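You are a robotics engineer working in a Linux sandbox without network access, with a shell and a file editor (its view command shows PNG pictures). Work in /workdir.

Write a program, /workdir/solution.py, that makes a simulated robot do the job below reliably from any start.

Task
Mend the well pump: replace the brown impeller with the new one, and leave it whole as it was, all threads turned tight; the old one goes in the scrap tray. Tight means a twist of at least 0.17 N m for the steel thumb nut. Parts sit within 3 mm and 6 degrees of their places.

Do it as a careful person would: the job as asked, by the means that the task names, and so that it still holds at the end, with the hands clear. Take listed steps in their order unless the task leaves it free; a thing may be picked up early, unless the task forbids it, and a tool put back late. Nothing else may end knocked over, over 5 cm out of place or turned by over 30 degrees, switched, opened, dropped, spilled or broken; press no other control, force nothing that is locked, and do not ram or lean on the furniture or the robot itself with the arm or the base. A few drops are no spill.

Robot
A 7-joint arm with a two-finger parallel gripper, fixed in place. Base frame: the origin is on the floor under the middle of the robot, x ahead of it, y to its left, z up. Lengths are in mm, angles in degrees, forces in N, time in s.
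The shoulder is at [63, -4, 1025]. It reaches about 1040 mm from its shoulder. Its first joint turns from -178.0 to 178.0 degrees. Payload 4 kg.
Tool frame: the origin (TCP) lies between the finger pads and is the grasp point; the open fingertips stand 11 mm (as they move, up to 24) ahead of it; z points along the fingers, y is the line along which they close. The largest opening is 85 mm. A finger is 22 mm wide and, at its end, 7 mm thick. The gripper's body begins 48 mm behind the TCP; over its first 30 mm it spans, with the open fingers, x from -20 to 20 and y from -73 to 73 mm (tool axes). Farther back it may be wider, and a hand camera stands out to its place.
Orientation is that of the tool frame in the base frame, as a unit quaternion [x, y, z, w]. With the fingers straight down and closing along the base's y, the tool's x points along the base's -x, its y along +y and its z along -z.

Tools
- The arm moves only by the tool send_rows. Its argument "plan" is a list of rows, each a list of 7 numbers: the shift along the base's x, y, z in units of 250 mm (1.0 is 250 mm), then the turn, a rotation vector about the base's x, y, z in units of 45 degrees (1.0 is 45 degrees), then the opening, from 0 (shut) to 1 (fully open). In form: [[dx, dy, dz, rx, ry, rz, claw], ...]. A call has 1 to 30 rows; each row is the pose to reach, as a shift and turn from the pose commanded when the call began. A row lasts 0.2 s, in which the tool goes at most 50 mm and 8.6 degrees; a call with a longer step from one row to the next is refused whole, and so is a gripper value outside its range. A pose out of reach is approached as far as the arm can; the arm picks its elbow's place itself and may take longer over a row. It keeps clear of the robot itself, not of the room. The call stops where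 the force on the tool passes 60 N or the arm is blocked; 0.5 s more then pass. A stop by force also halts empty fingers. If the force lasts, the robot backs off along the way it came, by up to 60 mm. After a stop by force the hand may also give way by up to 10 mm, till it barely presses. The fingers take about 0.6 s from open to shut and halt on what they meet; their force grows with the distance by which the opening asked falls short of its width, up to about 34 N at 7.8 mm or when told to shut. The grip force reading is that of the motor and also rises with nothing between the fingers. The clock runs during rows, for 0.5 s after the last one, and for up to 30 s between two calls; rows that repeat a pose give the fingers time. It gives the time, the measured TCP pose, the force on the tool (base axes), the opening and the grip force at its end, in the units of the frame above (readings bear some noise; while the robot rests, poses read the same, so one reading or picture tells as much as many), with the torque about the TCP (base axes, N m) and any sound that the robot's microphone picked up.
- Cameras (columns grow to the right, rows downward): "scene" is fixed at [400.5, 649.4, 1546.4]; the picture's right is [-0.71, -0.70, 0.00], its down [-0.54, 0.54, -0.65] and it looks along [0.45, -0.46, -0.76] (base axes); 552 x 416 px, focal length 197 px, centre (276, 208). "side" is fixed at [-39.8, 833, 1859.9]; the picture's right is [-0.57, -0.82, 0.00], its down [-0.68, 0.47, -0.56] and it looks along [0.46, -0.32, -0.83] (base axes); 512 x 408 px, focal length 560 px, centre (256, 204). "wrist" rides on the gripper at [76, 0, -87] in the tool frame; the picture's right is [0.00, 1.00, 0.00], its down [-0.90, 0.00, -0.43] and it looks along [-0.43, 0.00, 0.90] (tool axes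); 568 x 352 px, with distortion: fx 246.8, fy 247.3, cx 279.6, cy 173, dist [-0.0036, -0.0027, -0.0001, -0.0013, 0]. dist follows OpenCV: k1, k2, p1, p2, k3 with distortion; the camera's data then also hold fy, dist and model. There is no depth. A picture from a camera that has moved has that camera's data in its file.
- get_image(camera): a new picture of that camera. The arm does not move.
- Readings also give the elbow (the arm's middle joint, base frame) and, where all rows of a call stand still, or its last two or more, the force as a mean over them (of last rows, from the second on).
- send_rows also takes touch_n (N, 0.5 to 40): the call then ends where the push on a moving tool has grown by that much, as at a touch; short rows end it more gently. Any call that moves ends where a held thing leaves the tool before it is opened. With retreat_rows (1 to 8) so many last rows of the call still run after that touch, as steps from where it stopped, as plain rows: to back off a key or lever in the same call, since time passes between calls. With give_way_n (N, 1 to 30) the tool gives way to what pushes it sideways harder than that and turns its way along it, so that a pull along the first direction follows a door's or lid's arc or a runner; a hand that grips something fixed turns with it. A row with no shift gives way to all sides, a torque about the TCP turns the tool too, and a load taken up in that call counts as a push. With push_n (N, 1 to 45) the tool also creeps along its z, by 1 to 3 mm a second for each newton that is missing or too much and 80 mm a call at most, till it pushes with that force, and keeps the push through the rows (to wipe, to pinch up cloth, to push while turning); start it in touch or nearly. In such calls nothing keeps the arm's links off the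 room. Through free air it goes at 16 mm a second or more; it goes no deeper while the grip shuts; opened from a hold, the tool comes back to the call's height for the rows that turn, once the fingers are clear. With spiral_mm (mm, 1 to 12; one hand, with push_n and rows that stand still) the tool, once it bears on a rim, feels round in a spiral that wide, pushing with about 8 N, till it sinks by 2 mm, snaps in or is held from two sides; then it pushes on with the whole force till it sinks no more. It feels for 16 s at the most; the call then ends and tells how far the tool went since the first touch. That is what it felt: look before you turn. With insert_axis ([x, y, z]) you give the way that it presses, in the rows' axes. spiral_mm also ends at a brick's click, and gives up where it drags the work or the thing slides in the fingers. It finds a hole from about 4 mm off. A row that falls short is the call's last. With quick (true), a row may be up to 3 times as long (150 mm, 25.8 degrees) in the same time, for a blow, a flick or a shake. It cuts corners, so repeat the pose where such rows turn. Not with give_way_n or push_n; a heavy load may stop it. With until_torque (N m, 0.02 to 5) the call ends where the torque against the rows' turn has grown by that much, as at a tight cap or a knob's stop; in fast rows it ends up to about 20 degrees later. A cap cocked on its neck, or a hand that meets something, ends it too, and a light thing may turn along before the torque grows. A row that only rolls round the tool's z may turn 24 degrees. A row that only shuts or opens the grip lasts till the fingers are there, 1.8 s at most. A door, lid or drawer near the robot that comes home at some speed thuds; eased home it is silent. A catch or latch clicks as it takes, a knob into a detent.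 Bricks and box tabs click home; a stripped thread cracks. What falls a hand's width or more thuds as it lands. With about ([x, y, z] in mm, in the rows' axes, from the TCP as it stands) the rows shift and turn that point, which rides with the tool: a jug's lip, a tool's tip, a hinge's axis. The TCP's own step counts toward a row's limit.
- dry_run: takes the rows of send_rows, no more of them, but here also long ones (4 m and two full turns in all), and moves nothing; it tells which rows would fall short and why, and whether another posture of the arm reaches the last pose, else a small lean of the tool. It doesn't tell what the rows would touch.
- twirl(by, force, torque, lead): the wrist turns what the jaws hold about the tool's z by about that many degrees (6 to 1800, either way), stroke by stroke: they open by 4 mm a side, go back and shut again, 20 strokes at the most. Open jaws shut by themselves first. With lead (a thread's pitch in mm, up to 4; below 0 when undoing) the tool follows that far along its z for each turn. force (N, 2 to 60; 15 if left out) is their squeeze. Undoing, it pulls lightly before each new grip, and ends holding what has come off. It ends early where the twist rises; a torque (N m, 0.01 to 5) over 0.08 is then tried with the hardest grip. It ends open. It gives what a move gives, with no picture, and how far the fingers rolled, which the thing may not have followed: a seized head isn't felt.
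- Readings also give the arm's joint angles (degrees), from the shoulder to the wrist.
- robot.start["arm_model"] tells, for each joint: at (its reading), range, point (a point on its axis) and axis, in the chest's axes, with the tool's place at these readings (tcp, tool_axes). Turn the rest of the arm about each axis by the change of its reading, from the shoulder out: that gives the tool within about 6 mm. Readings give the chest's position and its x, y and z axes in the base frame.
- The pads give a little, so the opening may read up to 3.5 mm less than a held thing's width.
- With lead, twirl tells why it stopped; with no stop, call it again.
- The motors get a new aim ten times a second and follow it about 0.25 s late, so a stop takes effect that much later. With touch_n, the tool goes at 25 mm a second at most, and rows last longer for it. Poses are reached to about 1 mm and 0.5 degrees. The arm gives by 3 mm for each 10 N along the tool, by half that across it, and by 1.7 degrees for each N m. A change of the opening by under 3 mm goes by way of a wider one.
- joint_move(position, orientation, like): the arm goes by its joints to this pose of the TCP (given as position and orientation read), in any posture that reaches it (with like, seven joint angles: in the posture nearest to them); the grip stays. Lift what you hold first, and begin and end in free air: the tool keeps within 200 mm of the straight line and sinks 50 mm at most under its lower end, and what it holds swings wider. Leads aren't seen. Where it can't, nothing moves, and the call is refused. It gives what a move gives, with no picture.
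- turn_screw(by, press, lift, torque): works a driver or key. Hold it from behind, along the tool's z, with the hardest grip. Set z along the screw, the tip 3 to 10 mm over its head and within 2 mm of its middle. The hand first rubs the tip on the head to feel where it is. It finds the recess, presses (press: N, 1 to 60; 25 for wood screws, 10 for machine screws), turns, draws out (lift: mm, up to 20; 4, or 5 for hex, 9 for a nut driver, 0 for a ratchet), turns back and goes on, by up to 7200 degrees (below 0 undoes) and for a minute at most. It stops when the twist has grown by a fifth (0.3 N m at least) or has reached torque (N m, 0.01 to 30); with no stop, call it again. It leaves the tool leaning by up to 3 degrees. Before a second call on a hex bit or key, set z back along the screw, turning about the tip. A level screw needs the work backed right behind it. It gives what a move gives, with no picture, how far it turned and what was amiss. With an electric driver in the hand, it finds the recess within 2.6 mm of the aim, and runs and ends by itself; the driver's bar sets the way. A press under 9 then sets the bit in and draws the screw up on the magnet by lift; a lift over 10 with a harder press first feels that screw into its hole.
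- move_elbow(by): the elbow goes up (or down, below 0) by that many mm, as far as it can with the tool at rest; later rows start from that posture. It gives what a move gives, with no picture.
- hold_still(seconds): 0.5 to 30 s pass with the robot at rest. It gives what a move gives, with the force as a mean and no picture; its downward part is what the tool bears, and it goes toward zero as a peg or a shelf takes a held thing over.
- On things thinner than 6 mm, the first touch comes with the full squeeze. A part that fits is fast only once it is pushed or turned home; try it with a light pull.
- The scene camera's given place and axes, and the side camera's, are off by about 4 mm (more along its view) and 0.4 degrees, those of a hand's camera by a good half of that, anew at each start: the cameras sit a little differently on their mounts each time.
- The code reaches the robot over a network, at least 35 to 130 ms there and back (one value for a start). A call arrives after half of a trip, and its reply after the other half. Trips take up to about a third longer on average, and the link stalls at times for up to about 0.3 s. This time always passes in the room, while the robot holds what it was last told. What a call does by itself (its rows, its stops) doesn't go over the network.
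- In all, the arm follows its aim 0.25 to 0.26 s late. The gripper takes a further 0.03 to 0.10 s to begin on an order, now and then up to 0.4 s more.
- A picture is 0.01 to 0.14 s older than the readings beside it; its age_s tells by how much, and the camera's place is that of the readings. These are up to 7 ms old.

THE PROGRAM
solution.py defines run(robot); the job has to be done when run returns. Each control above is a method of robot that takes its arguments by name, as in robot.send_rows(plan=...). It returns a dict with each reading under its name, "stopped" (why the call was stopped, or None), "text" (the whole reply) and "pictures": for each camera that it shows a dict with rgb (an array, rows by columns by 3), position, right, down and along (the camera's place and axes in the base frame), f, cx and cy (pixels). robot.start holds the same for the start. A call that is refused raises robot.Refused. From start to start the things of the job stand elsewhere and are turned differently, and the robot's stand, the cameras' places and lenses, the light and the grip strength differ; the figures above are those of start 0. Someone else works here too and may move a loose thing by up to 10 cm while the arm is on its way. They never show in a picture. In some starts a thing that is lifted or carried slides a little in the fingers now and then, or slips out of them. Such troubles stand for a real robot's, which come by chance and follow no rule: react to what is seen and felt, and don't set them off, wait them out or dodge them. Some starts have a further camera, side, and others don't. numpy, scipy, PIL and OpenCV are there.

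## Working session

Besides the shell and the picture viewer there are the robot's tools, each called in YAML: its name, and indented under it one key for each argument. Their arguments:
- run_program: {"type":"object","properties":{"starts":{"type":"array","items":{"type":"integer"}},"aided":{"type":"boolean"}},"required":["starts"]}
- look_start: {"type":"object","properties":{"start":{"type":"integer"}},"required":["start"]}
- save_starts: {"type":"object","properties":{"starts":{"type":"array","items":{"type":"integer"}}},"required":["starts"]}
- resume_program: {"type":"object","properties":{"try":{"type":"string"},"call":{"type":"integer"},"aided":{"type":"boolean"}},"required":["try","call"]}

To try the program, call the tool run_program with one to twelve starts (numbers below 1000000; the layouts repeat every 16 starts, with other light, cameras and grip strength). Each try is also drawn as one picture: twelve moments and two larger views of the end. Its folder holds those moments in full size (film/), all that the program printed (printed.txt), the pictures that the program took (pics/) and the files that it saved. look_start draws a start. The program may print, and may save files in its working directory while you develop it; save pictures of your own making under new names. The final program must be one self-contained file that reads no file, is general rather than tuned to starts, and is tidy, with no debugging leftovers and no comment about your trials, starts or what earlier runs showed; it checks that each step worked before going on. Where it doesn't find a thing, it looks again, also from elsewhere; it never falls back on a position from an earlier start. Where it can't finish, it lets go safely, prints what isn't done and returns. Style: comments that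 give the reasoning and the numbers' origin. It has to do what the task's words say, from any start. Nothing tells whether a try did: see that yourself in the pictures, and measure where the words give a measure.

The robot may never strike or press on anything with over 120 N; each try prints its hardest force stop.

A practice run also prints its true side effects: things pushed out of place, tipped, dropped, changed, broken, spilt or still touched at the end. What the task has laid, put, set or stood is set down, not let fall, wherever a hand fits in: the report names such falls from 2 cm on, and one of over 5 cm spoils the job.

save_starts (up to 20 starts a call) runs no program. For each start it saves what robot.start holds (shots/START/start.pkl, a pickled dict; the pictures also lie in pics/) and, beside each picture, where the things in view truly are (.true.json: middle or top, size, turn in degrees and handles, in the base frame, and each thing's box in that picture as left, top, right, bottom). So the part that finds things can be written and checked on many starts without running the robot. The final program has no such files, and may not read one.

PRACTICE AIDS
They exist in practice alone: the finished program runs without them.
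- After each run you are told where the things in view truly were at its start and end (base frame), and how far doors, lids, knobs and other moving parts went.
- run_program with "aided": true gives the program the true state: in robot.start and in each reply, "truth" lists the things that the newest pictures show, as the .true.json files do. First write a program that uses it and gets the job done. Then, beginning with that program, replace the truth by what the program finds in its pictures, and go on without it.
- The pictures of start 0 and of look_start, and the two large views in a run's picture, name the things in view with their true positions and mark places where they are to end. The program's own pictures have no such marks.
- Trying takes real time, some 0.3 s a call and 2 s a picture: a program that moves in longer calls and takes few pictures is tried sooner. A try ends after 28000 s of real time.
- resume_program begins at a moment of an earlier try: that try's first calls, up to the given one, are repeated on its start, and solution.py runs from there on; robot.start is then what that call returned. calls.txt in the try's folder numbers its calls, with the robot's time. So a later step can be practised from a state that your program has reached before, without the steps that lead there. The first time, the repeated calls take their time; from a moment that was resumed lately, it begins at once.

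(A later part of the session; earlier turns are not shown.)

```bash
cd /workdir && cat src/c_view.py && cat src/z_dev.py
```

```text
# ---------------------------------------------------------------- pictures

def pick(image, pixels):
    """The image's values at these (column, row) places, interpolated; 0 outside of it."""
    flat = pixels.reshape(-1, 2).astype(np.float32)
    flat = np.vstack([flat, np.zeros((512 - len(flat) % 512, 2), np.float32)]).reshape(-1, 512, 2)
    values = cv2.remap(image, flat, None, cv2.INTER_LINEAR).reshape(-1, *image.shape[2:])
    return values[:pixels[..., 0].size].reshape(pixels.shape[:-1] + image.shape[2:])


def ramp(value, low, high):
    return np.clip((value - low) / (high - low), 0, 1)


class View:
    """One picture with its camera. mount is the camera's error: a shift and a turn in its axes."""

    FAIR_EDGE = 0.03  # slope of the log brightness per pixel; the grain gives about 0.005

    def __init__(self, picture, mount=np.zeros(6), tool=None, opening=85.0):
        axes = np.array([picture['right'], picture['down'], picture['along']], float).T
        self.told = Pose(picture['position'], Rotation.from_matrix(axes))
        self.focal = np.array([picture['f'], picture.get('fy', picture['f'])])
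        self.centre = np.array([picture['cx'], picture['cy']])
        self.lens = picture.get('dist', np.zeros(5))
        self.tool, self.opening = tool, opening
        self.remount(mount)
        # Most of any picture is grey table and wall, which gives the camera's colour cast.
        rgb = np.asarray(picture['rgb'], np.float32)[..., :3]
        grey = rgb[(np.ptp(rgb, axis=2) < 0.3 * rgb.max(2)) & (rgb.min(2) > 70)]
        cast = np.median(grey / grey.mean(1, keepdims=True), 0) if len(grey) > 500 else np.ones(3)
        self.rgb, self.glare = (rgb / cast).astype(np.float32), ramp(rgb[..., :2].min(2), 205, 225)
        logs = cv2.GaussianBlur(np.log(self.rgb + 25), (0, 0), 0.6)
        gx, gy = (cv2.Scharr(logs, -1, *order) / 32 for order in ((1, 0), (0, 1)))
        self.slopes = np.dstack([(gx * gx).mean(2), (gx * gy).mean(2), (gy * gy).mean(2)])
        self.rough_slopes = cv2.GaussianBlur(self.slopes, (0, 0), 1.5)  # edges that count 2 or 3 pixels off
        self.nearness = np.zeros(rgb.shape[:2], np.float32)

    def remount(self, mount):
        self.camera = self.told * Pose(mount[:3], spin(mount[3:]))

    def pixels(self, points):
        seen = (np.asarray(points, float) - self.camera.place) @ self.camera.turn.as_matrix()
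        x, y = (np.clip(seen[..., k] / np.maximum(seen[..., 2], 1), -2, 2) for k in (0, 1))
        k1, k2, p1, p2, k3 = self.lens
        r = x * x + y * y
        gain = 1 + r * (k1 + r * (k2 + r * k3))
        bent = np.stack([x * gain + 2 * p1 * x * y + p2 * (r + 2 * x * x),
                         y * gain + 2 * p2 * x * y + p1 * (r + 2 * y * y)], -1)
        return bent * self.focal + self.centre

    def within(self, pixels):
        return ((pixels > 3) & (pixels < np.array(self.rgb.shape[1::-1]) - 4)).all(-1)

    def cover(self, points):
        """Take note of things that stand in the picture, given as points on their skins."""
        pixels = self.pixels(points)
        inside = self.within(pixels)
        columns, rows = np.rint(pixels[inside]).astype(int).T
        self.nearness[:] = 0
        np.maximum.at(self.nearness, (rows, columns),
                      1 / np.linalg.norm(points[inside] - self.camera.place, axis=1))
        self.nearness = cv2.dilate(self.nearness, np.ones((7, 7), np.uint8))

    def shows(self, points):
        """Which points are in the picture, and not behind those things or the robot's own hand."""
        pixels = self.pixels(points)
        distance = np.linalg.norm(points - self.camera.place, axis=-1)
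        clear = self.within(pixels) & (pick(self.nearness, pixels) * (distance - 8) < 1)
        if self.tool is None:
            return clear
        half, tip = self.opening / 2, fingertip(self.opening)
        boxes = [([-30, -45, -90], [30, 45, -56])]  # the palm
        for side in (-1, 1):  # each pad and its links, a little over their size
            for x, near, far, low in ((12.5, half - 0.3, half + 10, tip + 1.5),
                                      (16, half + 2, half + 21, tip - 20),
                                      (21, half * 2 / 3, 75, tip - 40)):
                boxes.append(([-x, min(side * near, side * far), -60],
                              [x, max(side * near, side * far), low]))
        into = self.tool.inverse()
        eye = into(self.camera.place)
        sight = into(points) - eye + 1e-9
        for corners in boxes:
            a, b = ((np.array(corner) - eye) / sight for corner in corners)
            enter, leave = np.minimum(a, b).max(-1), np.maximum(a, b).min(-1)
            clear &= (enter > leave) | (enter > 1) | (leave < 0)
        return clear

    def tint(self, name):
        """How well each pixel has one of the job's colours, from 0 to 1."""
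        r, g, b = np.moveaxis(self.rgb / (self.rgb.sum(2, keepdims=True) + 30), 2, 0)
        green = (g - b) / (np.abs(r - b) + 0.01)  # 0 for red, 1 for yellow
        return {'blue': lambda: ramp(b - r, 0.08, 0.16) * ramp(g - r, 0.03, 0.07),
                'red': lambda: ramp(r - g, 0.07, 0.13) * ramp(green, 0.25, 0.15),
                'brown': lambda: ramp(r - b, 0.1, 0.2) * ramp(green, 0.15, 0.25) * ramp(green, 0.6, 0.5),
                'brass': lambda: ramp(r - b, 0.1, 0.2) * ramp(green, 0.45, 0.55)}[name]().astype(np.float32)

    def bare(self, seeds):
        """The pixels of bare table: the smooth patches of one hue that hold many of the seeds."""
        logs = cv2.GaussianBlur(np.log(self.rgb + 25), (0, 0), 1.2)
        slope = np.hypot(*(np.abs(cv2.Scharr(logs, -1, *order)).mean(2) / 32 for order in ((1, 0), (0, 1))))
        hue = cv2.GaussianBlur(logs[..., ::2] - logs[..., 1:2], (0, 0), 2)
        smooth = slope < 0.014  # soft shadows stay under this
        columns, rows = self.pixels(seeds[self.shows(seeds)]).astype(int).T
        rows, columns = rows[smooth[rows, columns]], columns[smooth[rows, columns]]
        if len(rows) < 20:
            return np.zeros(smooth.shape, np.float32)
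        smooth &= np.linalg.norm(hue - np.median(hue[rows, columns], 0), axis=2) < 0.045
        patches, count = ndimage.label(ndimage.binary_opening(smooth, iterations=2))
        votes = np.bincount(patches[rows, columns], minlength=count + 1)
        votes[0] = 0
        return (votes > 0.2 * votes.max())[patches].astype(np.float32)

    def edge(self, pixels, normals, rough=False):
        """The picture's slope across an edge that is thought to be here, and along it."""
        xx, xy, yy = np.moveaxis(pick(self.rough_slopes if rough else self.slopes, pixels), -1, 0)
        across = xx * normals[..., 0] ** 2 + 2 * xy * normals.prod(-1) + yy * normals[..., 1] ** 2
        return np.sqrt(np.maximum(across, 0)), np.sqrt(np.maximum(xx + yy - across, 0))

    def outline(self, shape, pose):
        """The shape's edge points as it would stand at pose, and their normals in the picture."""
        points, ways = shape.outline(pose.inverse()(self.camera.place))
        points, ways = pose(points), pose.turn.apply(ways)
        ways = self.pixels(points + ways) - self.pixels(points)
        return points, ways[:, ::-1] * [1, -1] / (np.linalg.norm(ways, axis=1)[:, None] + 1e-9)

    def match(self, shape, pose, shifts, rough=False):
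        """For each shift of the pose: how much of the shape's outline is there, from 0 to 1."""
        points, normals = self.outline(shape, pose)
        shown = np.flatnonzero(self.shows(points))
        if len(shown) < 8:
            return np.zeros(len(shifts))
        used = shown[::max(1, len(shown) // 50)] if rough else shown
        across, along = self.edge(self.pixels(points[used] + shifts[:, None]), normals[used], rough)
        sharp = np.maximum(across - 1.5 * along, 0)
        # What is mostly hidden can't score well.
        return (sharp / (sharp + self.FAIR_EDGE)).mean(1) * min(1, len(shown) / (0.6 * len(points)))

    def pulls(self, shape, posed, amounts, window):
        """For the outline's points at posed(amounts): how far off the nearest edge is, how well
        that is seen, and how the six amounts move them toward it (all in pixels)."""
        points, normals = self.outline(shape, posed(amounts))
        shown = self.shows(points)
        points, normals, offsets = points[shown], normals[shown], np.arange(-24, 25) / 4
        pixels = self.pixels(points)
        across, along = self.edge(pixels[:, None] + normals[:, None] * offsets[:, None], normals[:, None])
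        across = ndimage.gaussian_filter1d(across, 1.6, axis=1)
        peaks = np.maximum(across - along, 0) * (across == ndimage.maximum_filter1d(across, 5, 1))
        peaks[:, np.abs(offsets) >= max(3, 1.2 * window)] = 0
        peaks = peaks / (peaks + self.FAIR_EDGE) * np.exp(-(offsets / window) ** 2 / 2)
        own = posed(amounts).inverse()(points)
        effect = np.stack([((self.pixels(posed(amounts + 0.01 * e)(own)) - pixels) * normals).sum(1)
                           for e in np.eye(6)], 1) / 0.01
        return offsets[peaks.argmax(1)], peaks.max(1), effect


def match(views, shape, pose):
    return search(views, shape, [pose], np.zeros((1, 3)))[0]


def search(views, shape, poses, shifts, rough=False):
    """The best (match, pose) among these poses, each tried with all the shifts."""
    scores = np.mean([[view.match(shape, pose, shifts, rough) for pose in poses] for view in views], 0)
    which, where = np.unravel_index(scores.argmax(), scores.shape)
    return scores.max(), poses[which].shifted(shifts[where])


def fit(views, shape, pose, spread, axes=Rotation.identity(), rough=False):
    """Draw the outline onto the nearest edges. spread tells how far off the pose may be:
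    three shifts and three turns (about the shape's middle) in the given axes."""
    def posed(amounts):
        shift, turn = (axes.apply(x) for x in np.reshape(amounts * spread, (2, 3)))
        return pose.turned(spin(turn), pose(shape.middle)).shifted(shift)

    amounts = np.zeros(6)
    for window in (5, 3.5) * rough + (2.5, 1.8, 1.3, 1.3):
        gaps, trust, effect = map(np.concatenate, zip(*(view.pulls(shape, posed, amounts, window) for view in views)))
        change = np.zeros(6)
        for _ in range(6):
            # Neighbouring points err alike, so each counts as good to only a pixel.
            weighted = effect.T * trust / (1 + ((gaps - effect @ change) / (window / 3)) ** 2)
            change = np.linalg.solve(weighted @ effect + np.eye(6), weighted @ gaps - amounts)
        amounts += change
    return posed(amounts)


class Grid:
    """Square cells on a level plane, round a middle."""

    def __init__(self, middle, reach, cell):
        self.cell, self.corner = cell, np.array(middle[:2]) - reach
        self.x, self.y = np.indices((int(2 * reach / cell) + 1,) * 2) * cell + self.corner[:, None, None]

    def at(self, z):
        return np.dstack([self.x, self.y, np.full(self.x.shape, float(z))])

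    def place(self, index, z):
        return np.array([self.x.flat[index], self.y.flat[index], z])

    def cells(self, points):
        """The rows and columns of the cells under these points."""
        index = np.rint((points[..., :2] - self.corner) / self.cell).astype(int)
        return tuple(np.moveaxis(np.clip(index, 0, len(self.x) - 1), -1, 0))

    def away(self, mask):
        """Each cell's distance from the nearest one in the mask."""
        return ndimage.distance_transform_edt(~mask) * self.cell if mask.any() else np.full(mask.shape, 1e3)

    def off(self, place):
        return np.hypot(self.x - place[0], self.y - place[1])

    def outside(self, pose, long, wide):
        """Each cell's distance from an oblong at this pose (below 0: inside)."""
        over = np.abs(pose.inverse()(self.at(pose.place[2]))[..., :2]) - [long / 2, wide / 2]
        return np.linalg.norm(np.maximum(over, 0), axis=2) + np.minimum(over.max(2), 0)

    def stamp(self, yaw, long, wide, rim=0):
        """A filter for the mean over an oblong, or with rim (up to 16) over a band that runs round it."""
        small = Grid([0, 0], self.cell * math.ceil((math.hypot(long, wide) / 2 + 32) / self.cell), self.cell)
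        gap = small.outside(upright([0, 0, 0], yaw), long, wide)
        weights = np.abs(gap - rim) <= rim / 2 if rim else ramp(gap, self.cell / 2, -self.cell / 2)
        return (weights / weights.sum()).astype(np.float32)


def spot_pump(views, grid, heights, yaws):
    """The best (score, pose) for a blue plate with a brass bar high over it. The leaflet's
    drawings have both colours too, but not at both heights."""
    tints = [(view.tint('blue'), view.tint('brass')) for view in views]
    found = []
    stamps = [(grid.stamp(yaw, *PLATE[:2]), grid.stamp(yaw, *PLATE[:2], rim=16), grid.stamp(yaw, 90, 30))
              for yaw in yaws]
    for z in heights:
        planes = [(pick(blue, view.pixels(grid.at(z + PLATE[2]))),
                   pick(brass, view.pixels(grid.at(z + NUT_SEAT))))
                  for view, (blue, brass) in zip(views, tints)]
        for yaw, (plate, band, bar) in zip(yaws, stamps):
            score = np.mean([np.sqrt(np.maximum(cv2.filter2D(blue, -1, plate) - cv2.filter2D(blue, -1, band), 0)
                                     * np.maximum(cv2.filter2D(brass, -1, bar), 0))
                             for blue, brass in planes], 0)
            found.append((score.max(), upright(grid.place(score.argmax(), z), yaw)))
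    return best(found)




# ======== development logging (not part of the final program)
import pickle, sys, time, traceback
np.set_printoptions(suppress=True, precision=2, linewidth=250)
def _log(*a): print(*a, file=open('log.txt', 'a'))
def _stack():
    f, names = sys._getframe(2), []
    while f:
        if isinstance(f.f_locals.get('self'), (Job, Hand)) and not f.f_code.co_name.startswith(('_', '<')): names.append(f.f_code.co_name)
        f = f.f_back
    return [n for n in names[::-1] if n not in ('run', 'strip', 'carry')]
_SKIP = ('time', 'position', 'orientation', 'ft_', 'opening', 'grip_force', 'joint angles', 'elbow', 'chest', 'joints allow', 'truth', 'stopped', 'mean force', 'stops so far')
class _Robot:
    def __init__(s, r): s.r, s.start, s.Refused, s.n, s.calls, s.now = r, r.start, r.Refused, 0, 0, r.start
    fate, rng = {}, None
    def inject(s, job, st, kw):
        part, hand = job.hand.load, job.hand
        if s.rng is None: s.rng = np.random.default_rng(int(np.asarray(s.start['pictures']['wrist']['rgb']).sum()) + int(100 * _P))
        if _MODE == 'near':
            if not part or part.pose or 'fetch' in st or not ('travel' in st or 'creep' in st): return
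            key = (id(part), 'lower_onto' in st); plan = [list(x) for x in kw['plan']]
            if key not in s.fate: s.fate[key] = s.rng.uniform(0, 30) if s.rng.random() < _P else None
            if s.fate[key] is None: return
            ends = [length((hand.aim.place + 250 * np.array(r[:3]) - job.bench.pump.place)[:2] - (part.seat.place - job.bench.pump.place)[:2]) for r in plan]
            if key[1]: ks = [k for k, e in enumerate(ends) if e < s.fate[key] * 0.7 + 1]
            elif s.fate[key] < 15: ks = [int(s.rng.integers(0, len(plan)))]
            else: ks = [k for k, e in enumerate(ends) if e > s.fate[key] - 15]
            if not ks: return
            s.fate[key] = None; plan = plan[:ks[0] + 1]; plan += [plan[-1][:6] + [min((hand.opening + 10) / 85, 1)]]
            s.r.send_rows(plan=plan); s.r.send_rows(plan=[[0, 0, 0.08 * t, 0, 0, 0, plan[-1][6]] for t in (1, 2)])
            r = dict(s.r.send_rows(plan=[[0, 0, 0, 0, 0, 0, 0]])); r['stopped'] = 'injected'; s.calls += 2
            _log('  == INJECT', part.name, 'pump-rel', job.bench.pump.inverse()(r['position']))
            return r
        if not part or part.pose or 'travel' not in st or 'fetch' in st: return
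        key = (id(part), 'lower_onto' in st)
        if key not in s.fate: s.fate[key] = [s.rng.integers(0, 2) if s.rng.random() < _P else -1]
        plan = [list(x) for x in kw['plan']]; wide = min((hand.opening + 14) / 85, 1)
        if _MODE == 'drop':
            if len(plan) < 4: return
            s.fate[key][0] -= 1
            if s.fate[key][0] != -1: return
            k = s.rng.integers(1, len(plan) - 1); plan = plan[:k + 2]
            for row in plan[k:]: row[6] = wide
            s.r.send_rows(plan=plan); s.calls += 1
        else:
            if s.fate[key][0] < 0 or 'set_down' not in st or 'scrap' in st: return
            s.fate[key][0] = -1; angle = s.rng.uniform(45, 95); y = hand.pose.turn.apply([0, 1, 0])
            way = [[0, 0, 0, *(y * angle * t / 45), 0] for t in np.linspace(0, 1, 14)[1:]]
            drop = max(0, hand.pose.place[2] - job.bench.z - 130) / 250
            s.r.send_rows(plan=[[0, 0, -drop * t, *w[3:]] for t, w in zip(np.linspace(0, 1, 14)[1:], way)])
            s.r.send_rows(plan=[[0, 0, 0, 0, 0, 0, 1]] * 3)
            s.r.send_rows(plan=[[0, 0, drop * t, *(-np.array(w[3:6])), 1] for t, w in zip(np.linspace(0, 1, 14)[1:], way)]); s.calls += 3
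        r = dict(s.r.send_rows(plan=[[0, 0, 0, 0, 0, 0, 0]])); r['stopped'] = 'injected'
        _log('  == INJECT', part.name, 'pump-rel', job.bench.pump.inverse()(r['position']))
        return r
    def __getattr__(s, name):
        def call(**kw):
            st = _stack(); job = _Robot.job
            r = (name == 'send_rows' and _MODE in ('drop', 'tumble', 'near') and s.inject(job, st, kw)) or getattr(s.r, name)(**kw); s.calls += 1
            if name == 'get_image':
                d = dict(r); d['arm'] = {k: v for k, v in s.now.items() if k not in ('pictures', 'truth')}; d['mount'] = job.hand.mount.copy(); d['stack'] = st
                pq = lambda p: None if p is None else (p.place, p.turn.as_quat())
                if job.bench:
                    d['pump'] = pq(job.bench.pump); d['top'] = np.packbits(job.bench.top); d['lumps'] = np.packbits(job.bench.lumps)
                    d['things'] = [(t.name, t.colour, pq(t.pose), pq(t.seat), pq(t.held), t is job.hand.load) for t in job.bench.things]
                f, part = sys._getframe(1), None
                while f and part is None: part = f.f_locals.get('part'); f = f.f_back
                d['part'] = job.bench.things.index(part) if job.bench and part in job.bench.things else None
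                tag = [n for n in st if n not in ('look',)]
                fn = f"{s.n:03d}_{tag[-1] if tag else ''}_{part.name.replace(' ', '') if part else ''}.pkl"; s.n += 1
                pickle.dump(d, open(fn, 'wb')); _log(f'#{s.calls} PIC', fn)
                s.truth = r.get('truth') or []
            else:
                s.now = r; t = Pose(r['position'], Rotation.from_quat(r['orientation']))
                _log(f'#{s.calls}', '>'.join(st[:-1] if name == 'send_rows' else st), f"t{r['time']:.0f}", r['position'], f"y{facing(t):.1f} l{180 - t.tilt:.1f}", *(['J', r['joint angles']] if 'survey' in st else []), 'F', r['ft_force'], 'Tz', r['ft_torque'][2], 'op', r['opening'],
                     {k: v for k, v in kw.items() if k != 'plan'} or '', (r['stopped'] or '').split('; the comm')[0])
                if 'stops so far' in r['text'] and r['text'].split('stops so far')[1][:40] != getattr(_Robot, 'hard', ''): _Robot.hard = r['text'].split('stops so far')[1][:40]; _log('  !! HARD', _Robot.hard.split(chr(10))[0])
                for x in r['text'].split('\n'):
                    if not x.startswith(_SKIP): _log('    |', x)
            return r
        return call
def _short(x):
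    if isinstance(x, Pose): return f'P({x.place} yaw {x.yaw:.1f} tilt {x.tilt:.1f})'
    if isinstance(x, (tuple, list)): return '(' + ', '.join(_short(i) for i in x) + ')'
    if isinstance(x, (float, np.floating)): return f'{x:.2f}'
    if isinstance(x, Part): return x.name
    return '' if isinstance(x, View) else str(x)
def _trace(owner, name):
    fn = owner[name] if isinstance(owner, dict) else getattr(owner, name)
    def g(*a, **k):
        parts = [x for x in a if isinstance(x, Part)] or ([a[0].part] if isinstance(a[0], Room) else [])
        before = parts[0].held if parts else None
        caller = sys._getframe(1).f_code.co_name
        t0 = time.process_time()
        try: r = fn(*a, **k)
        except Exception as e:
            _log('  !!', name, _short(parts), repr(e)); raise
        if (name == 'check' and caller == 'take_stock' and r[0] >= LIKELY) or (name == 'lying' and caller != 'sightings'): return r
        t0 = time.process_time() - t0
        if name == 'seek':
            part = parts[0]; mid = part.pose(part.shape.middle)
            T = [t for t in getattr(a[0].robot, 'truth', []) if 'centre' in t and part.name.split()[-1] in t['name']]
            t = min(T, key=lambda t: length(t['centre'] - mid)) if T else None
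            _log('  == SEEK', part.name, 'pump-rel', a[0].bench.pump.inverse()(mid), f'tilt {part.pose.tilt:.0f}', t and ('err', t['centre'] - mid, 'true tilt', t['tilt'])); return r
        _log('  ==', name, _short(parts), '->', _short(r), *(['was', _short(before)] if name == 'in_hand' else []), f'[{t0:.0f}s]' if t0 > 2 else '', caller if name in ('check', 'find') else '')
        return r
    if isinstance(owner, dict): owner[name] = g
    else: setattr(owner, name, g)
for _n in ('spot_pump', 'calibrate'): _trace(globals(), _n)
for _n in ('grip', 'set_down', 'lower_onto', 'tighten', 'pulls_free', 'seek', 'touch', 'refit', 'screw_on', 'scrap'): _trace(Job, _n)
for _n in ('find', 'check', 'lying', 'perched', 'in_hand'): _trace(Bench, _n)
for _n in ('parking', 'any_grip'): _trace(Room, _n)
_init, _run = Job.__init__, run
def _init2(self, robot): _Robot.job = self; _init(self, robot)
Job.__init__ = _init2
def run(robot):
    try: _run(_Robot(robot))
    except Exception: print(traceback.format_exc()[-900:]); _log(traceback.format_exc())

_park, _stance = Job.park, stance
def _anti(part, held, opening):
    down = hand_down(np.zeros(3), 0).turn
    def option(turn):
        tool = part.shape.resting(turn * held.turn, np.zeros(3)) * held.inverse(); drop = max(0, -lowest(tool, opening))
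        return 180 - (tool * held).tilt + 3 * drop, tool.shifted((drop + 0.01) * UP)
    return min((option(down * spin(0, a, 0)) for a in range(-45, 61, 5)), key=lambda o: o[0])
def _park2(self, part):
    global stance
    r = _park(self, part)
    if _MODE == 'flip' and sys._getframe(1).f_code.co_name == '<lambda>' and part.name in _P and part is not self.nuts[0]:
        for lie in range(_P[part.name]):
            _log('  == LIE', lie)
            if part.shape is HEAD:
                stance = _anti
                plain = Room(self.bench, part).plain_grip()
                goal, width = (plain, part.width) if plain else Room(self.bench, part).any_grip()
            else:
                part.pose = part.pose * Pose(part.shape.height * UP, spin(180, 0, 0))
                goal, width = Room(self.bench, part).any_grip()
            self.travel(goal * Pose(-HOVER * UP), width + GAPE)
            if self.grip(part, part.pose, goal, width): _park(self, part)
            stance = _stance
        _log('  == TRUE')
        self.carry(part, lambda part: _park(self, part))
        if part.name == list(_P)[-1]: raise Failed('end of test')
    return r
Job.park = _park2

_pushed = set()
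def _unless(fn):
    return lambda self: None if _MODE == 'push' and id(self.part) not in _pushed else fn(self)
Room.plain_grip, Room.any_grip = _unless(Room.plain_grip), _unless(Room.any_grip)
_push = Job.push
def _push2(self, part, start, shift):
    _pushed.add(id(part)); _log('  == PUSH', part.name, part.pose(part.shape.middle), 'from', start.place, 'by', shift)
    return _push(self, part, start, shift)
Job.push = _push2

_survey, _spot, _spots = Job.survey, spot_pump, []
def _survey2(self):
    _survey(self)
    if _MODE in ('survey', 'blind'):
        print('joints', self.hand.now['joint angles'], 'pump', self.bench.pump.place, 'new', self.new.pose.place); self.left = ['-']; raise Failed('end of test')
Job.survey = _survey2
def spot_pump(*a):
    _spots.append(1); r = _spot(*a)
    return (0.0, r[1]) if _MODE == 'blind' and len(_spots) <= _P else r
```

```bash
cd /workdir && cat src/a_base.py src/b_shapes.py; cat dev/t.py dev/off.py dev/ed.py dev/reg.py dev/cmp.py dev/resume.py
```

```text
"""Mend the well pump: strip it down to the brown impeller, scrap that, fit the new one, build it up.

Lengths are in mm, angles in degrees, forces in N. The hand camera does all the measuring: it is
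calibrated on the pump itself, and parts are then found by fitting their outlines to its pictures.
"""
import contextlib
import itertools
import math

import cv2
import numpy as np
from scipy import ndimage
from scipy.optimize import least_squares
from scipy.spatial.transform import Rotation

UP = np.array([0.0, 0.0, 1.0])


class Failed(Exception):
    """The job can't go on."""


class Lost(Exception):
    """The part that is being worked on has left the fingers, or is not where it was put."""


def wrap(angle, period=360):
    return (angle + period / 2) % period - period / 2


def heading(vector):
    return math.degrees(math.atan2(vector[1], vector[0]))


def level(angle):
    """The level unit vector with this heading."""
    return np.array([math.cos(math.radians(angle)), math.sin(math.radians(angle)), 0.0])


def spin(*vector):
    return Rotation.from_rotvec(np.ravel(vector), degrees=True)


def length(vector):
    return float(np.linalg.norm(vector))


def between(a, b):
    """The angle between two vectors."""
    return math.degrees(math.atan2(length(np.cross(a, b)), np.dot(a, b)))


def best(found):
    """Of tuples that begin with a score, the one that scores highest."""
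    return max(found, key=lambda one: one[0], default=(0.0, None))


def cheapest(options, surcharge):
    """Of (cost, option) pairs, the option that costs least with its surcharge; None if all are
    endless. The surcharge takes time to work out, so hopeless options are spared it."""
    least, chosen = math.inf, None
    for cost, option in sorted(options, key=lambda one: one[0]):
        if cost >= least:
            break
        cost += surcharge(option)
        if cost < least:
            least, chosen = cost, option
    return chosen


def lattice(step, *reaches):
    """Shifts in even steps, up to the given reach along x, y and z."""
    lines = [np.arange(-int(reach / step), int(reach / step) + 1) * step for reach in reaches]
    return np.array(list(itertools.product(*lines)), float)


class Pose:
    """A place and a turn; called with points in its own axes, it gives them in the outer ones."""

    def __init__(self, place, turn=Rotation.identity()):
        self.place, self.turn = np.array(place, float), turn

    def __call__(self, points):
        return np.asarray(points, float) @ self.turn.as_matrix().T + self.place

    def __mul__(self, inner):
        return Pose(self(inner.place), self.turn * inner.turn)

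    def inverse(self):
        return Pose(-self.turn.inv().apply(self.place), self.turn.inv())

    def shifted(self, by):
        return Pose(self.place + by, self.turn)

    def turned(self, turn, about):
        return Pose(about, turn) * self.shifted(-about)

    @property
    def axis(self):
        return self.turn.apply(UP)

    @property
    def yaw(self):
        return heading(self.turn.apply([1, 0, 0]))

    @property
    def tilt(self):
        return between(self.axis, UP)


def upright(place, yaw=0.0):
    return Pose(place, spin(yaw * UP))


# ---------------------------------------------------------------- the shapes of the things

class Prism:
    """An upright prism; its section is a circle (given by a radius) or a convex polygon.
    One that is cut out is open at its 'top', at its 'bottom', or right 'through'."""

    def __init__(self, section, low, high, u=0.0, cut=None):
        self.round = np.isscalar(section)
        self.section = section if self.round else np.array(section, float)
        self.low, self.high, self.middle, self.cut = low, high, np.array([u, 0.0]), cut

    def distance(self, points):
        """How far outside the points are (below 0: inside); exact near the faces."""
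        flat = points[..., :2] - self.middle
        if self.round:
            side = np.hypot(flat[..., 0], flat[..., 1]) - self.section
        else:
            run = np.roll(self.section, -1, 0) - self.section
            out = run[:, ::-1] * [1, -1] / np.linalg.norm(run, axis=1)[:, None]
            side = (flat @ out.T - (out * self.section).sum(1)).max(-1)
        low = -math.inf if self.cut in ('bottom', 'through') else self.low
        high = math.inf if self.cut in ('top', 'through') else self.high
        return np.maximum(side, np.maximum(low - points[..., 2], points[..., 2] - high))

    def edges(self, eye, gap):
        """Short strokes (start, end) along both rims and the upright edges, as seen from eye."""
        if self.round:
            steps = max(16, int(2 * math.pi * self.section / gap))
            angles = np.linspace(0, 2 * math.pi, steps + 1)
            rim = self.section * np.c_[np.cos(angles), np.sin(angles)]
            to_eye = eye[:2] - self.middle
            aside = math.degrees(math.acos(min(1, self.section / (length(to_eye) + 1e-9))))
            posts = [self.section * level(heading(to_eye) + s * aside)[:2] for s in (-1, 1) if aside]
        else:
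            posts = self.section
            rim = np.vstack([np.linspace(a, b, max(4, int(length(b - a) / gap)), endpoint=False)
                             for a, b in zip(posts, np.roll(posts, -1, 0))] + [posts[:1]])
        lines = [np.c_[rim + self.middle, np.full(len(rim), z)] for z in (self.low, self.high)]
        steps = max(2, int((self.high - self.low) / gap / 2))
        lines += [np.linspace([*(p + self.middle), self.low], [*(p + self.middle), self.high], steps)
                  for p in posts]
        return np.vstack([line[:-1] for line in lines]), np.vstack([line[1:] for line in lines])


def hexagon(across_flats):
    """Two of its flats face along x."""
    return [across_flats / math.sqrt(3) * level(30 + 60 * k)[:2] for k in range(6)]


def oblong(long, wide):
    return np.array([[1, -1], [1, 1], [-1, 1], [-1, -1]]) * [long / 2, wide / 2]


class Shape:
    """Prisms put together or cut out. The origin is the middle of the underside."""

    def __init__(self, *prisms):
        self.prisms = prisms
        self.height = max(p.high for p in prisms if not p.cut)
        self.radius = max(p.section if p.round else length(p.section[0]) for p in prisms)
        line = np.arange(-self.radius, self.radius + 1, 2.5)
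        points = np.stack(np.meshgrid(line, line, np.arange(self.height, 0, -3)), -1).reshape(-1, 3)
        self.cloud = points[np.abs(self.distance(points) + 1) < 1.6]  # points all over its skin
        self.rims = np.vstack([p.edges(1e3 * UP, 6)[0] for p in prisms if not p.cut])
        self.middle = self.height / 2 * UP

    def distance(self, points):
        solid = np.min([p.distance(points) for p in self.prisms if not p.cut], 0)
        return np.max([solid] + [-p.distance(points) for p in self.prisms if p.cut], 0)

    def flipped(self, pose):
        """The pose in which it takes up the same room end for end."""
        return pose * Pose(self.height * UP, spin(180, 0, 0))

    def resting(self, turn, place):
        """The pose, turned like this, on level ground with the middle over a place on that ground."""
        return Pose(place - [*turn.apply(self.middle)[:2], turn.apply(self.rims)[:, 2].min()], turn)

    def outline(self, eye):
        """Points on the edges that show from eye (in the shape's axes), and the edges' ways."""
        gap = 1.2 + self.radius / 25
        starts, ends = (np.vstack(x) for x in zip(*(p.edges(eye, gap) for p in self.prisms)))
        points, ways = (starts + ends) / 2, ends - starts
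        ways /= np.linalg.norm(ways, axis=1)[:, None]
        sight = (eye - points) / np.linalg.norm(eye - points, axis=1)[:, None]
        shows, ray = np.ones(len(points), bool), points + sight
        for _ in range(16):  # toward the eye, each step as long as there is surely air
            air = self.distance(ray)
            shows &= air > -0.3
            ray += sight * np.maximum(air, 1.8)[:, None]
        # A true edge has both matter and air next to it.
        around = self.distance(points[:, None] + 0.6 * (np.indices((2, 2, 2)).reshape(3, 8).T * 2 - 1))
        shows &= (around.min(1) < 0) & (around.max(1) > 0)
        return points[shows], ways[shows]


# The sizes are those of this type of pump, measured in close pictures and between the fingers.
ROD_SPAN = 52       # of each tie rod from the pump's axis
ROD_TOP = 143.5     # this and the next heights are over the table
SHAFT_TOP = 120
NUT_SEAT, HEAD_SEAT, SLEEVE_SEAT, DIFFUSER_SEAT, IMPELLER_SEAT = 132, 111, 44, 56, 57
STAGE, STAGES = 18, 3
PLATE = (170, 90, 10)
TRAY_SIZE, TRAY_FLOOR = (119, 99), 4

TRAY = Shape(Prism(oblong(*TRAY_SIZE), 0, 28), Prism(oblong(114, 94), TRAY_FLOOR, 28, cut='top'))
BASE = Shape(Prism(oblong(*PLATE[:2]), 0, PLATE[2]), Prism(30, 0, DIFFUSER_SEAT), Prism(4.6, 0, SHAFT_TOP),
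             Prism(oblong(128, 24), 0, 20), *(Prism(3, 0, ROD_TOP, u) for u in (-ROD_SPAN, ROD_SPAN)))
SCREW = Shape(Prism(4.3, 0, 2.4))
SCREWS = [(u, v, PLATE[2]) for u in (-72, 72) for v in (-32, 32)]
NUT = Shape(Prism(8, 0, 4), Prism(11.3, 4, 15), Prism(3.2, 0, 15, cut='through'))
SPOUT = Shape(Prism(13, 0, 1), Prism(9, 0, 1, cut='through'))
HEAD = Shape(Prism(24, 0, 11), Prism(28, 11, 21), Prism(oblong(128, 24), 13, 21),
             Prism(hexagon(32), 21, 35), Prism(13, 35, 55), Prism(9, 0, 55, cut='through'),
             *(Prism(4, 13, 21, u, cut='through') for u in (-ROD_SPAN, ROD_SPAN)))
SLEEVE = Shape(Prism(26.6, 0, 77.8), Prism(24.3, 0, 77.8, cut='through'))
DIFFUSER = Shape(Prism(22.7, 0, 17.8), Prism(8.6, 0, 17.8, cut='through'), Prism(21, 0, 14.8, cut='bottom'))
IMPELLER = Shape(Prism(19, 0, 8), Prism(8, 8, 18), Prism(hexagon(8.6), 0, 18, cut='through'))
HUB = Shape(Prism(8, 0, 10), Prism(hexagon(8.6), 0, 10, cut='through'))


def fingertip(opening):
    """How far the fingertips stand ahead of the TCP; they swing on 57 mm links."""
    return float(np.interp(opening, [0, 24, 38, 54, 70, 85], [24, 24, 22.6, 20, 16, 10.6]))


import sys,glob,pickle,time,json,numpy as np,cv2
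from scipy.spatial.transform import Rotation
for _f in sorted(glob.glob(__import__('os').environ.get('SRC','/workdir/src')+'/[a-y]_*.py')): exec(compile(open(_f).read(),_f,'exec'))
np.set_printoptions(suppress=True,precision=2,linewidth=200)
def ld(f,mount=np.zeros(6)):
    r=pickle.load(open(f,'rb')); a=r.get('arm'); p=r['pictures']['wrist']
    if a: tool=Pose(a['position'],Rotation.from_quat(a['orientation'])); op=a['opening']
    else: tool=None; op=85
    v=View(p,mount,tool,op); v.truth=r.get('truth'); v.raw=p['rgb']; v.arm=a; v.file=f
    if tool is None:
        c=Pose([76,0,-87],Rotation.from_matrix(np.array([[0,1,0],[-.9,0,-.43],[-.43,0,.9]]).T)); v.tool=v.told*c.inverse()
    return v
def truth(k):
    T={}
    for f in glob.glob(f'/workdir/shots/{k%16}/pics/*.true.json'):
        j=json.load(open(f)); j=j if isinstance(j,list) else j.get('things',j.get('truth'))
        for t in j: T.setdefault(t['name'],t)
    return T
def sheet(ims,cols=4,out='/tmp/m.png'):
    ims=list(ims)
    while len(ims)%cols: ims.append(ims[0]*0)
    cv2.imwrite(out,np.vstack([np.hstack(ims[i:i+cols]) for i in range(0,len(ims),cols)])[...,::-1])
def crop(v,items,half=70,size=320,label='',at=None):
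    if at is None: at=items[0][1]([0,0,items[0][0].height/2])
    c=v.pixels(at); s=size/(2*half)
    M=np.array([[-s,0,size/2+s*c[0]],[0,-s,size/2+s*c[1]]])
    im=cv2.warpAffine(v.raw,M,(size,size),flags=cv2.INTER_CUBIC)
    for shape,pose in items:
        pts,n=v.outline(shape,pose); sh=v.shows(pts)
        for p,ok in zip(v.pixels(pts)@M[:,:2].T+M[:,2],sh):
            x,y=int(round(p[0])),int(round(p[1]))
            if 0<=x<size and 0<=y<size: im[y:y+2,x:x+2]=(0,255,0) if ok else (255,0,255)
    cv2.putText(im,label,(3,12),0,.4,(255,255,0)); return im
def unq(x): return None if x is None else Pose(x[0],Rotation.from_quat(x[1]))
SH={'nut':NUT,'head':HEAD,'sleeve':SLEEVE,'diffuser':DIFFUSER,'impeller':IMPELLER,'new impeller':IMPELLER,'scrap tray':TRAY}
class _Rb: pass
def state(f):
    """view, bench, part as they were when the picture was taken"""
    r=pickle.load(open(f,'rb')); v=ld(f,r['mount']); v.stack=r['stack']
    if 'pump' not in r: return v,None,None
    rb=_Rb(); rb.start=pickle.load(open('/workdir/shots/0/start.pkl','rb')); H=Hand(rb); H.now=r['arm']; H.aim=H.pose
    B=Bench(unq(r['pump']),H); B.top=np.unpackbits(r['top'])[:B.top.size].reshape(B.top.shape)>0
    B.things=[]
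    if 'lumps' in r: B.lumps=np.unpackbits(r['lumps'])[:B.top.size].reshape(B.top.shape)>0
    for n,c,p,s,h,l in r['things']:
        t=Part(n,SH[n],unq(s),c); t.laid_out=n=='scrap tray' or (n=='new impeller' and s is None); t.pose=unq(p); t.held=unq(h); B.things.append(t)
        if t.pose and t.seat and length(t.pose.place-t.seat.place)<1e-6: t.pose=t.seat
        if l: H.load=t; t.gripped=H.opening
        if n=='scrap tray': B.tray=t
    part=None if r['part'] is None else B.things[r['part']]
    B.things.sort(key=lambda t:t is not B.tray); v.cover(B.skins(part)); return v,B,part
def nearest_truth(v,place,key=''):
    T=[t for t in v.truth or [] if 'centre' in t and key in t['name']]
    return min(T,key=lambda t:length(np.array(t['centre'])-place)) if T else None
exec(open('/workdir/dev/t.py').read())
from PIL import Image
def png(d,n,mount=np.zeros(6),op=85):
    j=json.load(open(f'{d}/pics/{n:03d}_wrist.json')); j['rgb']=np.array(Image.open(f'{d}/pics/{n:03d}_wrist.png').convert('RGB'))
    v=View(j,mount,None,op); v.raw=j['rgb']
    c=Pose([76,0,-87],Rotation.from_matrix(np.array([[0,1,0],[-.9,0,-.43],[-.43,0,.9]]).T)); v.tool=v.told*c.inverse()
    return v
def sub(f,a,b):
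    f='/workdir/src/'+f; s=open(f).read(); assert s.count(a)==1,(f,a,s.count(a)); open(f,'w').write(s.replace(a,b))
def cut(f,a,b,new):
    f='/workdir/src/'+f; s=open(f).read(); assert s.count(a)==1,(f,a,s.count(a)); i=s.index(a); j=s.index(b,i); open(f,'w').write(s[:i]+new+s[j:])
import os; os.environ['OMP_NUM_THREADS']=os.environ['OPENBLAS_NUM_THREADS']='1'
exec(open('/workdir/dev/t.py').read()); cv2.setNumThreads(1)
kind,tag=sys.argv[1:3]; out={}
def ok(f):
    r=pickle.load(open(f,'rb')); return r.get('truth') and 'pump' in r and 'lumps' in r and r.get('part') is not None
def err(v,part,pose):
    if pose is None: return None
    t=nearest_truth(v,pose(part.shape.middle),part.name.split()[-1])
    return t and (pose(part.shape.middle)-t['centre'],pose.tilt,t['tilt'],pose.yaw,t['yaw'])
if kind=='hand':
    for f in sorted(glob.glob('runs/*/*check_hold*.pkl'))[::2]:
        if not ok(f): continue
        v,B,part=state(f)
        if part.held is None: continue
        p=v.tool*B.in_hand(part,v); out[f]=(part.name,match([v],part.shape,p),err(v,part,p))
if kind=='check':
    for f in sorted(glob.glob('runs/*/*confirm*.pkl'))[::2]+sorted(glob.glob('runs/*/*refit*.pkl'))[::2]:
        if not ok(f): continue
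        v,B,part=state(f)
        if part.pose is None: continue
        s,p=B.check(part,v); out[f]=(part.name,s,err(v,part,p))
if kind=='seek':
    n=0
    for d in sorted(glob.glob('runs/*')):
        fs=sorted(glob.glob(d+'/*close_views*.pkl'))
        for k in range(0,len(fs)-2,3):
            tri=fs[k:k+3]; ids=[int(x.split('/')[-1][:3]) for x in tri]
            if ids[2]-ids[0]!=2 or not all(map(ok,tri)): continue
            n+=1
            if 'nut' not in tri[0] and n%2: continue
            S=[state(f) for f in tri]; views=[s[0] for s in S]; _,B,part=S[2]
            spot=np.mean([v.tool.place for v in views],0); spot[2]=B.z; part.pose=None
            if length((spot-B.pump.place)[:2])<8 and part.seat: s,p=B.perched(part,views); how='perched'
            else: s,p=B.lying(part,views,B.grounds(B.lump_at(spot,spot)),Part.RESTS[part.shape]); how='lying'
            t=nearest_truth(views[2],spot,part.name.split()[-1])
            out[tri[0]]=(part.name,s,err(views[2],part,p),how,t and length((t['centre']-spot)[:2]))
pickle.dump(out,open(f'/tmp/reg_{kind}_{tag}.pkl','wb'))
import pickle,sys,numpy as np
np.set_printoptions(suppress=True,precision=2,linewidth=200)
kind=sys.argv[1]; tags=sys.argv[2:] or ['old','new']
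A,B=(pickle.load(open(f'/tmp/reg_{kind}_{t}.pkl','rb')) for t in tags)
def e(x): return (np.nan,np.nan,np.nan) if x[2] is None else (np.linalg.norm(x[2][0][:2]),abs(x[2][0][2]),abs(x[2][1]-x[2][2]) if x[0]!='sleeve' else min(abs(x[2][1]-x[2][2]),abs(180-x[2][1]-x[2][2])))
for name in sorted({x[0] for x in A.values()}):
    K=[k for k in A if A[k][0]==name]
    for t,R in zip(tags,(A,B)):
        E=np.array([e(R[k]) for k in K]); S=np.array([R[k][1] for k in K])
        print(f'{name:13s}{t}',len(K),'score',np.percentile(S,[2,10,50]),'xy',np.nanpercentile(E[:,0],[50,90,98]),'z',np.nanpercentile(E[:,1],[50,90,98]),'tilt',np.nanpercentile(E[:,2],[50,90,98]))
for k in A:
    a,b=np.nan_to_num(e(A[k]),nan=99),np.nan_to_num(e(B[k]),nan=99)
    if (np.abs(a-b)>[1.5,2,6]).any() or abs(A[k][1]-B[k][1])>.15: print(k[5:],f'{A[k][1]:.2f} {B[k][1]:.2f}',a,b,A[k][3:4], A[k][4:] and A[k][4] and round(A[k][4]))
# resume.py START PKL INDEX_OF_LOST_THING : a solution that takes up the state in PKL
import sys,pickle,base64,subprocess
start=pickle.load(open(f'/workdir/shots/{sys.argv[1]}/start.pkl','rb')); r=pickle.load(open(sys.argv[2],'rb'))
import numpy as np
def plain(x):
    if isinstance(x,np.ndarray): return x.tolist()
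    if isinstance(x,(list,tuple)): return [plain(i) for i in x]
    if isinstance(x,dict): return {k:plain(v) for k,v in x.items()}
    return x.item() if isinstance(x,np.generic) else x
S=plain(dict(model=start['arm_model'],chest=start['chest position'],**{k:r[k] for k in ('mount','pump','top','things')}))
subprocess.run('./build.sh',cwd='/workdir')
open('/workdir/solution.py','a').write(f'''
_S={S!r}
def _resumed(self):
    unq=lambda x: None if x is None else Pose(x[0],Rotation.from_quat(x[1]))
    SH={{'nut':NUT,'head':HEAD,'sleeve':SLEEVE,'diffuser':DIFFUSER,'impeller':IMPELLER,'new impeller':IMPELLER,'scrap tray':TRAY}}
    hand=self.hand; hand.mount=np.array(_S['mount']); hand.asked=0
    self.bench=B=Bench(unq(_S['pump']),hand); B.top=np.unpackbits(np.array(_S['top'],np.uint8))[:B.top.size].reshape(B.top.shape)>0
    T=[]
    for n,c,p,s,h,l in _S['things']:
        t=Part(n,SH[n],unq(s),c); t.pose=unq(p); t.held=unq(h); T.append(t)
        if t.pose and t.seat and length(t.pose.place-t.seat.place)<1e-6: t.pose=t.seat
    B.things=T; B.tray=T[0]; self.nuts=T[1:3]; self.head,self.sleeve=T[3:5]; self.stages=[tuple(T[k:k+2]) for k in (5,7,9)]; self.new=T[11]
    self.seek(T[{sys.argv[3]}],hand.pose.place)
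    self.carry(T[{sys.argv[3]}],self.park)
Job.survey=_resumed
_run3=run
def run(robot):
    robot.start['arm_model']=_S['model']; robot.start['chest position']=_S['chest']; _run3(robot)
''')
```

```bash
cd /workdir && ls runs | grep 047; grep -n "==\|!!" runs/047_start11006/log.txt | tail -60 | cut -c1-220
```

```text
047_start11000
047_start11001
047_start11002
047_start11003
047_start11004
047_start11005
047_start11006
047_start11007
858:  == any_grip (impeller) -> (P([377.83 432.04 753.41] yaw -150.0 tilt 140.0), 38) [5s] 
865:  == check (impeller) -> (0.00, P([384.66 435.45 729.9 ] yaw 0.0 tilt 0.0))  take_stock
866:  == find (impeller) -> (0.00, None)  take_stock
867:  == check (new impeller) -> (0.00, P([378.15 398.44 719.9 ] yaw 0.0 tilt 0.0))  take_stock
868:  == find (new impeller) -> (0.00, None)  take_stock
869:  == check (impeller) -> (0.00, P([384.66 435.45 729.9 ] yaw 0.0 tilt 0.0))  confirm
878:  == perched (impeller) -> (0.00, None) [12s] 
892:  == lying (impeller) -> (0.50, P([384.21 435.5  729.9 ] yaw 0.0 tilt 0.0))  
893:  == SEEK impeller pump-rel [46.01 35.45 19.  ] tilt 0 ('err', array([-0.21, -0.5 ,  0.1 ]), 'true tilt', 0)
897:  == check (impeller) -> (0.55, P([383.79 435.74 729.9 ] yaw 0.0 tilt 0.0))  confirm
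898:  == any_grip (impeller) -> (P([377.52 432.12 753.41] yaw -150.0 tilt 140.0), 38) [5s] 
905:  == check (impeller) -> (0.00, P([384.33 435.35 729.9 ] yaw 0.0 tilt 0.0))  take_stock
906:  == find (impeller) -> (0.00, None)  take_stock
907:  == check (new impeller) -> (0.00, P([377.8  398.44 719.9 ] yaw 0.0 tilt 0.0))  take_stock
908:  == find (new impeller) -> (0.00, None)  take_stock
909:  == check (impeller) -> (0.00, P([384.33 435.35 729.9 ] yaw 0.0 tilt 0.0))  confirm
918:  == perched (impeller) -> (0.00, None) [13s] 
932:  == lying (impeller) -> (0.50, P([384.25 435.65 729.9 ] yaw 0.0 tilt 0.0))  
933:  == SEEK impeller pump-rel [46.08 35.32 19.  ] tilt 0 ('err', array([-0.25, -0.65,  0.1 ]), 'true tilt', 0)
937:  == check (impeller) -> (0.55, P([383.76 435.81 729.9 ] yaw 0.0 tilt 0.0))  confirm
938:  == any_grip (impeller) -> (P([377.5  432.2  753.41] yaw -150.0 tilt 140.0), 38) [5s] 
945:  == check (impeller) -> (0.00, P([384.36 435.51 729.9 ] yaw 0.0 tilt 0.0))  take_stock
946:  == find (impeller) -> (0.00, None)  take_stock
947:  == check (new impeller) -> (0.00, P([377.83 398.49 719.9 ] yaw 0.0 tilt 0.0))  take_stock
948:  == find (new impeller) -> (0.00, None)  take_stock
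949:  == check (impeller) -> (0.00, P([384.36 435.51 729.9 ] yaw 0.0 tilt 0.0))  confirm
958:  == perched (impeller) -> (0.00, None) [13s] 
972:  == lying (impeller) -> (0.50, P([384.03 435.44 729.9 ] yaw 0.0 tilt 0.0))  
973:  == SEEK impeller pump-rel [46.09 35.62 19.  ] tilt 0 ('err', array([-0.03, -0.44,  0.1 ]), 'true tilt', 0)
977:  == check (impeller) -> (0.55, P([383.74 435.61 729.9 ] yaw 0.0 tilt 0.0))  confirm
978:  == any_grip (impeller) -> (P([377.47 431.99 753.41] yaw -150.0 tilt 140.0), 38) [5s] 
985:  == check (impeller) -> (0.00, P([384.61 435.24 729.9 ] yaw 0.0 tilt 0.0))  take_stock
986:  == find (impeller) -> (0.00, None)  take_stock
987:  == check (new impeller) -> (0.00, P([378.09 398.37 719.9 ] yaw 0.0 tilt 0.0))  take_stock
988:  == find (new impeller) -> (0.00, None)  take_stock
989:  == check (impeller) -> (0.00, P([384.61 435.24 729.9 ] yaw 0.0 tilt 0.0))  confirm
998:  == perched (impeller) -> (0.00, None) [13s] 
1012:  == lying (impeller) -> (0.48, P([384.12 435.57 729.9 ] yaw 0.0 tilt 0.0))  
1013:  == SEEK impeller pump-rel [46.12 35.47 19.  ] tilt 0 ('err', array([-0.12, -0.57,  0.1 ]), 'true tilt', 0)
1017:  == check (impeller) -> (0.55, P([383.95 435.68 729.9 ] yaw 0.0 tilt 0.0))  confirm
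1018:  == any_grip (impeller) -> (P([377.68 432.06 753.41] yaw -150.0 tilt 140.0), 38) [5s] 
1025:  == check (impeller) -> (0.00, P([384.23 435.26 729.9 ] yaw 0.0 tilt 0.0))  take_stock
1026:  == find (impeller) -> (0.00, None)  take_stock
1027:  == check (new impeller) -> (0.00, P([377.81 398.38 719.9 ] yaw 0.0 tilt 0.0))  take_stock
1028:  == find (new impeller) -> (0.00, None)  take_stock
1029:  == check (impeller) -> (0.00, P([384.23 435.26 729.9 ] yaw 0.0 tilt 0.0))  confirm
1038:  == perched (impeller) -> (0.00, None) [12s] 
1052:  == lying (impeller) -> (0.49, P([384.12 435.55 729.9 ] yaw 0.0 tilt 0.0))  
1053:  == SEEK impeller pump-rel [46.1  35.48 19.  ] tilt 0 ('err', array([-0.12, -0.55,  0.1 ]), 'true tilt', 0)
1057:  == check (impeller) -> (0.55, P([383.93 435.69 729.9 ] yaw 0.0 tilt 0.0))  confirm
1058:  == any_grip (impeller) -> (P([377.67 432.08 753.41] yaw -150.0 tilt 140.0), 38) [5s] 
1065:  == check (impeller) -> (0.00, P([384.32 435.44 729.9 ] yaw 0.0 tilt 0.0))  take_stock
1066:  == find (impeller) -> (0.00, None)  take_stock
1067:  == check (new impeller) -> (0.00, P([377.88 398.59 719.9 ] yaw 0.0 tilt 0.0))  take_stock
1068:  == find (new impeller) -> (0.00, None)  take_stock
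1069:  == check (impeller) -> (0.00, P([384.32 435.44 729.9 ] yaw 0.0 tilt 0.0))  confirm
1078:  == perched (impeller) -> (0.00, None) [13s] 
1092:  == lying (impeller) -> (0.50, P([384.08 435.59 729.9 ] yaw 0.0 tilt 0.0))  
1093:  == SEEK impeller pump-rel [46.16 35.48 19.  ] tilt 0 ('err', array([-0.08, -0.59,  0.1 ]), 'true tilt', 0)
1095:  == check (impeller) -> (0.55, P([383.9  435.64 729.9 ] yaw 0.0 tilt 0.0))  confirm
```

```bash
cd /workdir && grep -n "INJECT\|SEEK\|!!" runs/047_start11005/log.txt | cut -c1-200; grep -n "INJECT\|SEEK\|!!" runs/047_start11002/log.txt | cut -c1-200;  grep -n "INJECT\|SEEK\|!!" runs/047_start11007/log.txt | cut -c1-200
```

```text
184:  == SEEK nut pump-rel [ 40.04   5.24 143.3 ] tilt 90 ('err', array([-195.72,   54.39, -136.6 ]), 'true tilt', 0)
245:  == SEEK nut pump-rel [  1.62  -0.15 165.52] tilt 157 ('err', array([-157.31,   59.81, -158.82]), 'true tilt', 0)
280:  == SEEK nut pump-rel [  0.04  -1.84 161.67] tilt 154 ('err', array([-155.73,   61.5 , -154.97]), 'true tilt', 0)
360:  == SEEK nut pump-rel [ 39.77   5.04 143.3 ] tilt 90 ('err', array([-195.45,   54.59, -136.6 ]), 'true tilt', 0)
440:  == SEEK nut pump-rel [ 39.7    5.19 143.3 ] tilt 90 ('err', array([-195.38,   54.44, -136.6 ]), 'true tilt', 0)
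522:  == SEEK nut pump-rel [ -1.58  -1.73 163.49] tilt 159 ('err', array([-154.1 ,   61.39, -156.79]), 'true tilt', 0)
584:  == SEEK nut pump-rel [  1.13   0.01 165.65] tilt 158 ('err', array([-156.82,   59.65, -158.95]), 'true tilt', 0)
646:  == SEEK nut pump-rel [ 39.73   5.19 143.3 ] tilt 90 ('err', array([-195.41,   54.44, -136.6 ]), 'true tilt', 0)
727:  == SEEK nut pump-rel [ 37.87   5.27 143.3 ] tilt 90 ('err', array([-193.55,   54.36, -136.6 ]), 'true tilt', 0)
782:  == SEEK nut pump-rel [ -0.18  -1.58 161.75] tilt 154 ('err', array([-155.51,   61.24, -155.05]), 'true tilt', 0)
820:  == SEEK nut pump-rel [ -0.19  -1.67 162.5 ] tilt 154 ('err', array([-155.49,   61.33, -155.8 ]), 'true tilt', 0)
866:  == SEEK nut pump-rel [ 37.36   5.3  143.3 ] tilt 90 ('err', array([-193.04,   54.34, -136.6 ]), 'true tilt', 0)
904:  == SEEK nut pump-rel [ 37.33   5.2  143.3 ] tilt 90 ('err', array([-193.01,   54.44, -136.6 ]), 'true tilt', 0)
941:  == SEEK nut pump-rel [  0.92  -0.09 165.4 ] tilt 158 ('err', array([-156.61,   59.74, -158.7 ]), 'true tilt', 0)
997:  == SEEK nut pump-rel [ 37.17   5.18 143.3 ] tilt 90 ('err', array([-192.86,   54.45, -136.6 ]), 'true tilt', 0)
1069:  == SEEK nut pump-rel [  1.57   0.02 165.53] tilt 159 ('err', array([-157.26,   59.63, -158.83]), 'true tilt', 0)
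140:  == INJECT nut pump-rel [ 60.34   3.12 256.8 ]
168:  == SEEK nut pump-rel [184.73  21.54   7.5 ] tilt 0 ('err', array([ 0.57, -0.35, -0.7 ]), 'true tilt', 0)
273:  == INJECT impeller pump-rel [ 21.16   1.71 253.6 ]
276:  !! scrap (impeller) Lost()
313:  !! seek (impeller) Failed('the impeller is not to be seen')
142:  == INJECT nut pump-rel [ 40.52 -10.71 254.3 ]
152:  == SEEK nut pump-rel [ 39.21 -10.97 139.5 ] tilt 0 ('err', array([ 0.19, -0.46,  0.3 ]), 'true tilt', 0)
175:  !! set_down (nut) Lost()
199:  == SEEK nut pump-rel [-42.35 -93.01   7.5 ] tilt 0 ('err', array([ 0.5 ,  0.15, -0.7 ]), 'true tilt', 0)
259:  == INJECT sleeve pump-rel [ 15.77 -13.1  284.8 ]
290:  == SEEK sleeve pump-rel [ 243.23 -194.64   26.6 ] tilt 90 ('err', array([0.69, 0.41, 0.2 ]), 'true tilt', 90)
344:  == SEEK sleeve pump-rel [ 248.8  -267.75   26.6 ] tilt 90 ('err', array([ 0.97, -0.25, -0.8 ]), 'true tilt', 90)
415:  == SEEK sleeve pump-rel [187.39 -68.81  38.9 ] tilt 0 ('err', array([ 0.14, -0.11, -0.1 ]), 'true tilt', 180)
453:  == INJECT diffuser pump-rel [ -0.06   1.05 186.3 ]
474:  == SEEK diffuser pump-rel [ -1.19  -0.47 100.56] tilt 1 ('err', array([0.03, 0.53, 0.24]), 'true tilt', 0)
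616:  == INJECT sleeve pump-rel [ -0.98  -0.15 285.4 ]
620:  !! lower_onto (sleeve) Lost()
621:  !! refit (sleeve) Lost()
677:  !! seek (sleeve) Failed('the sleeve is not to be seen')
```

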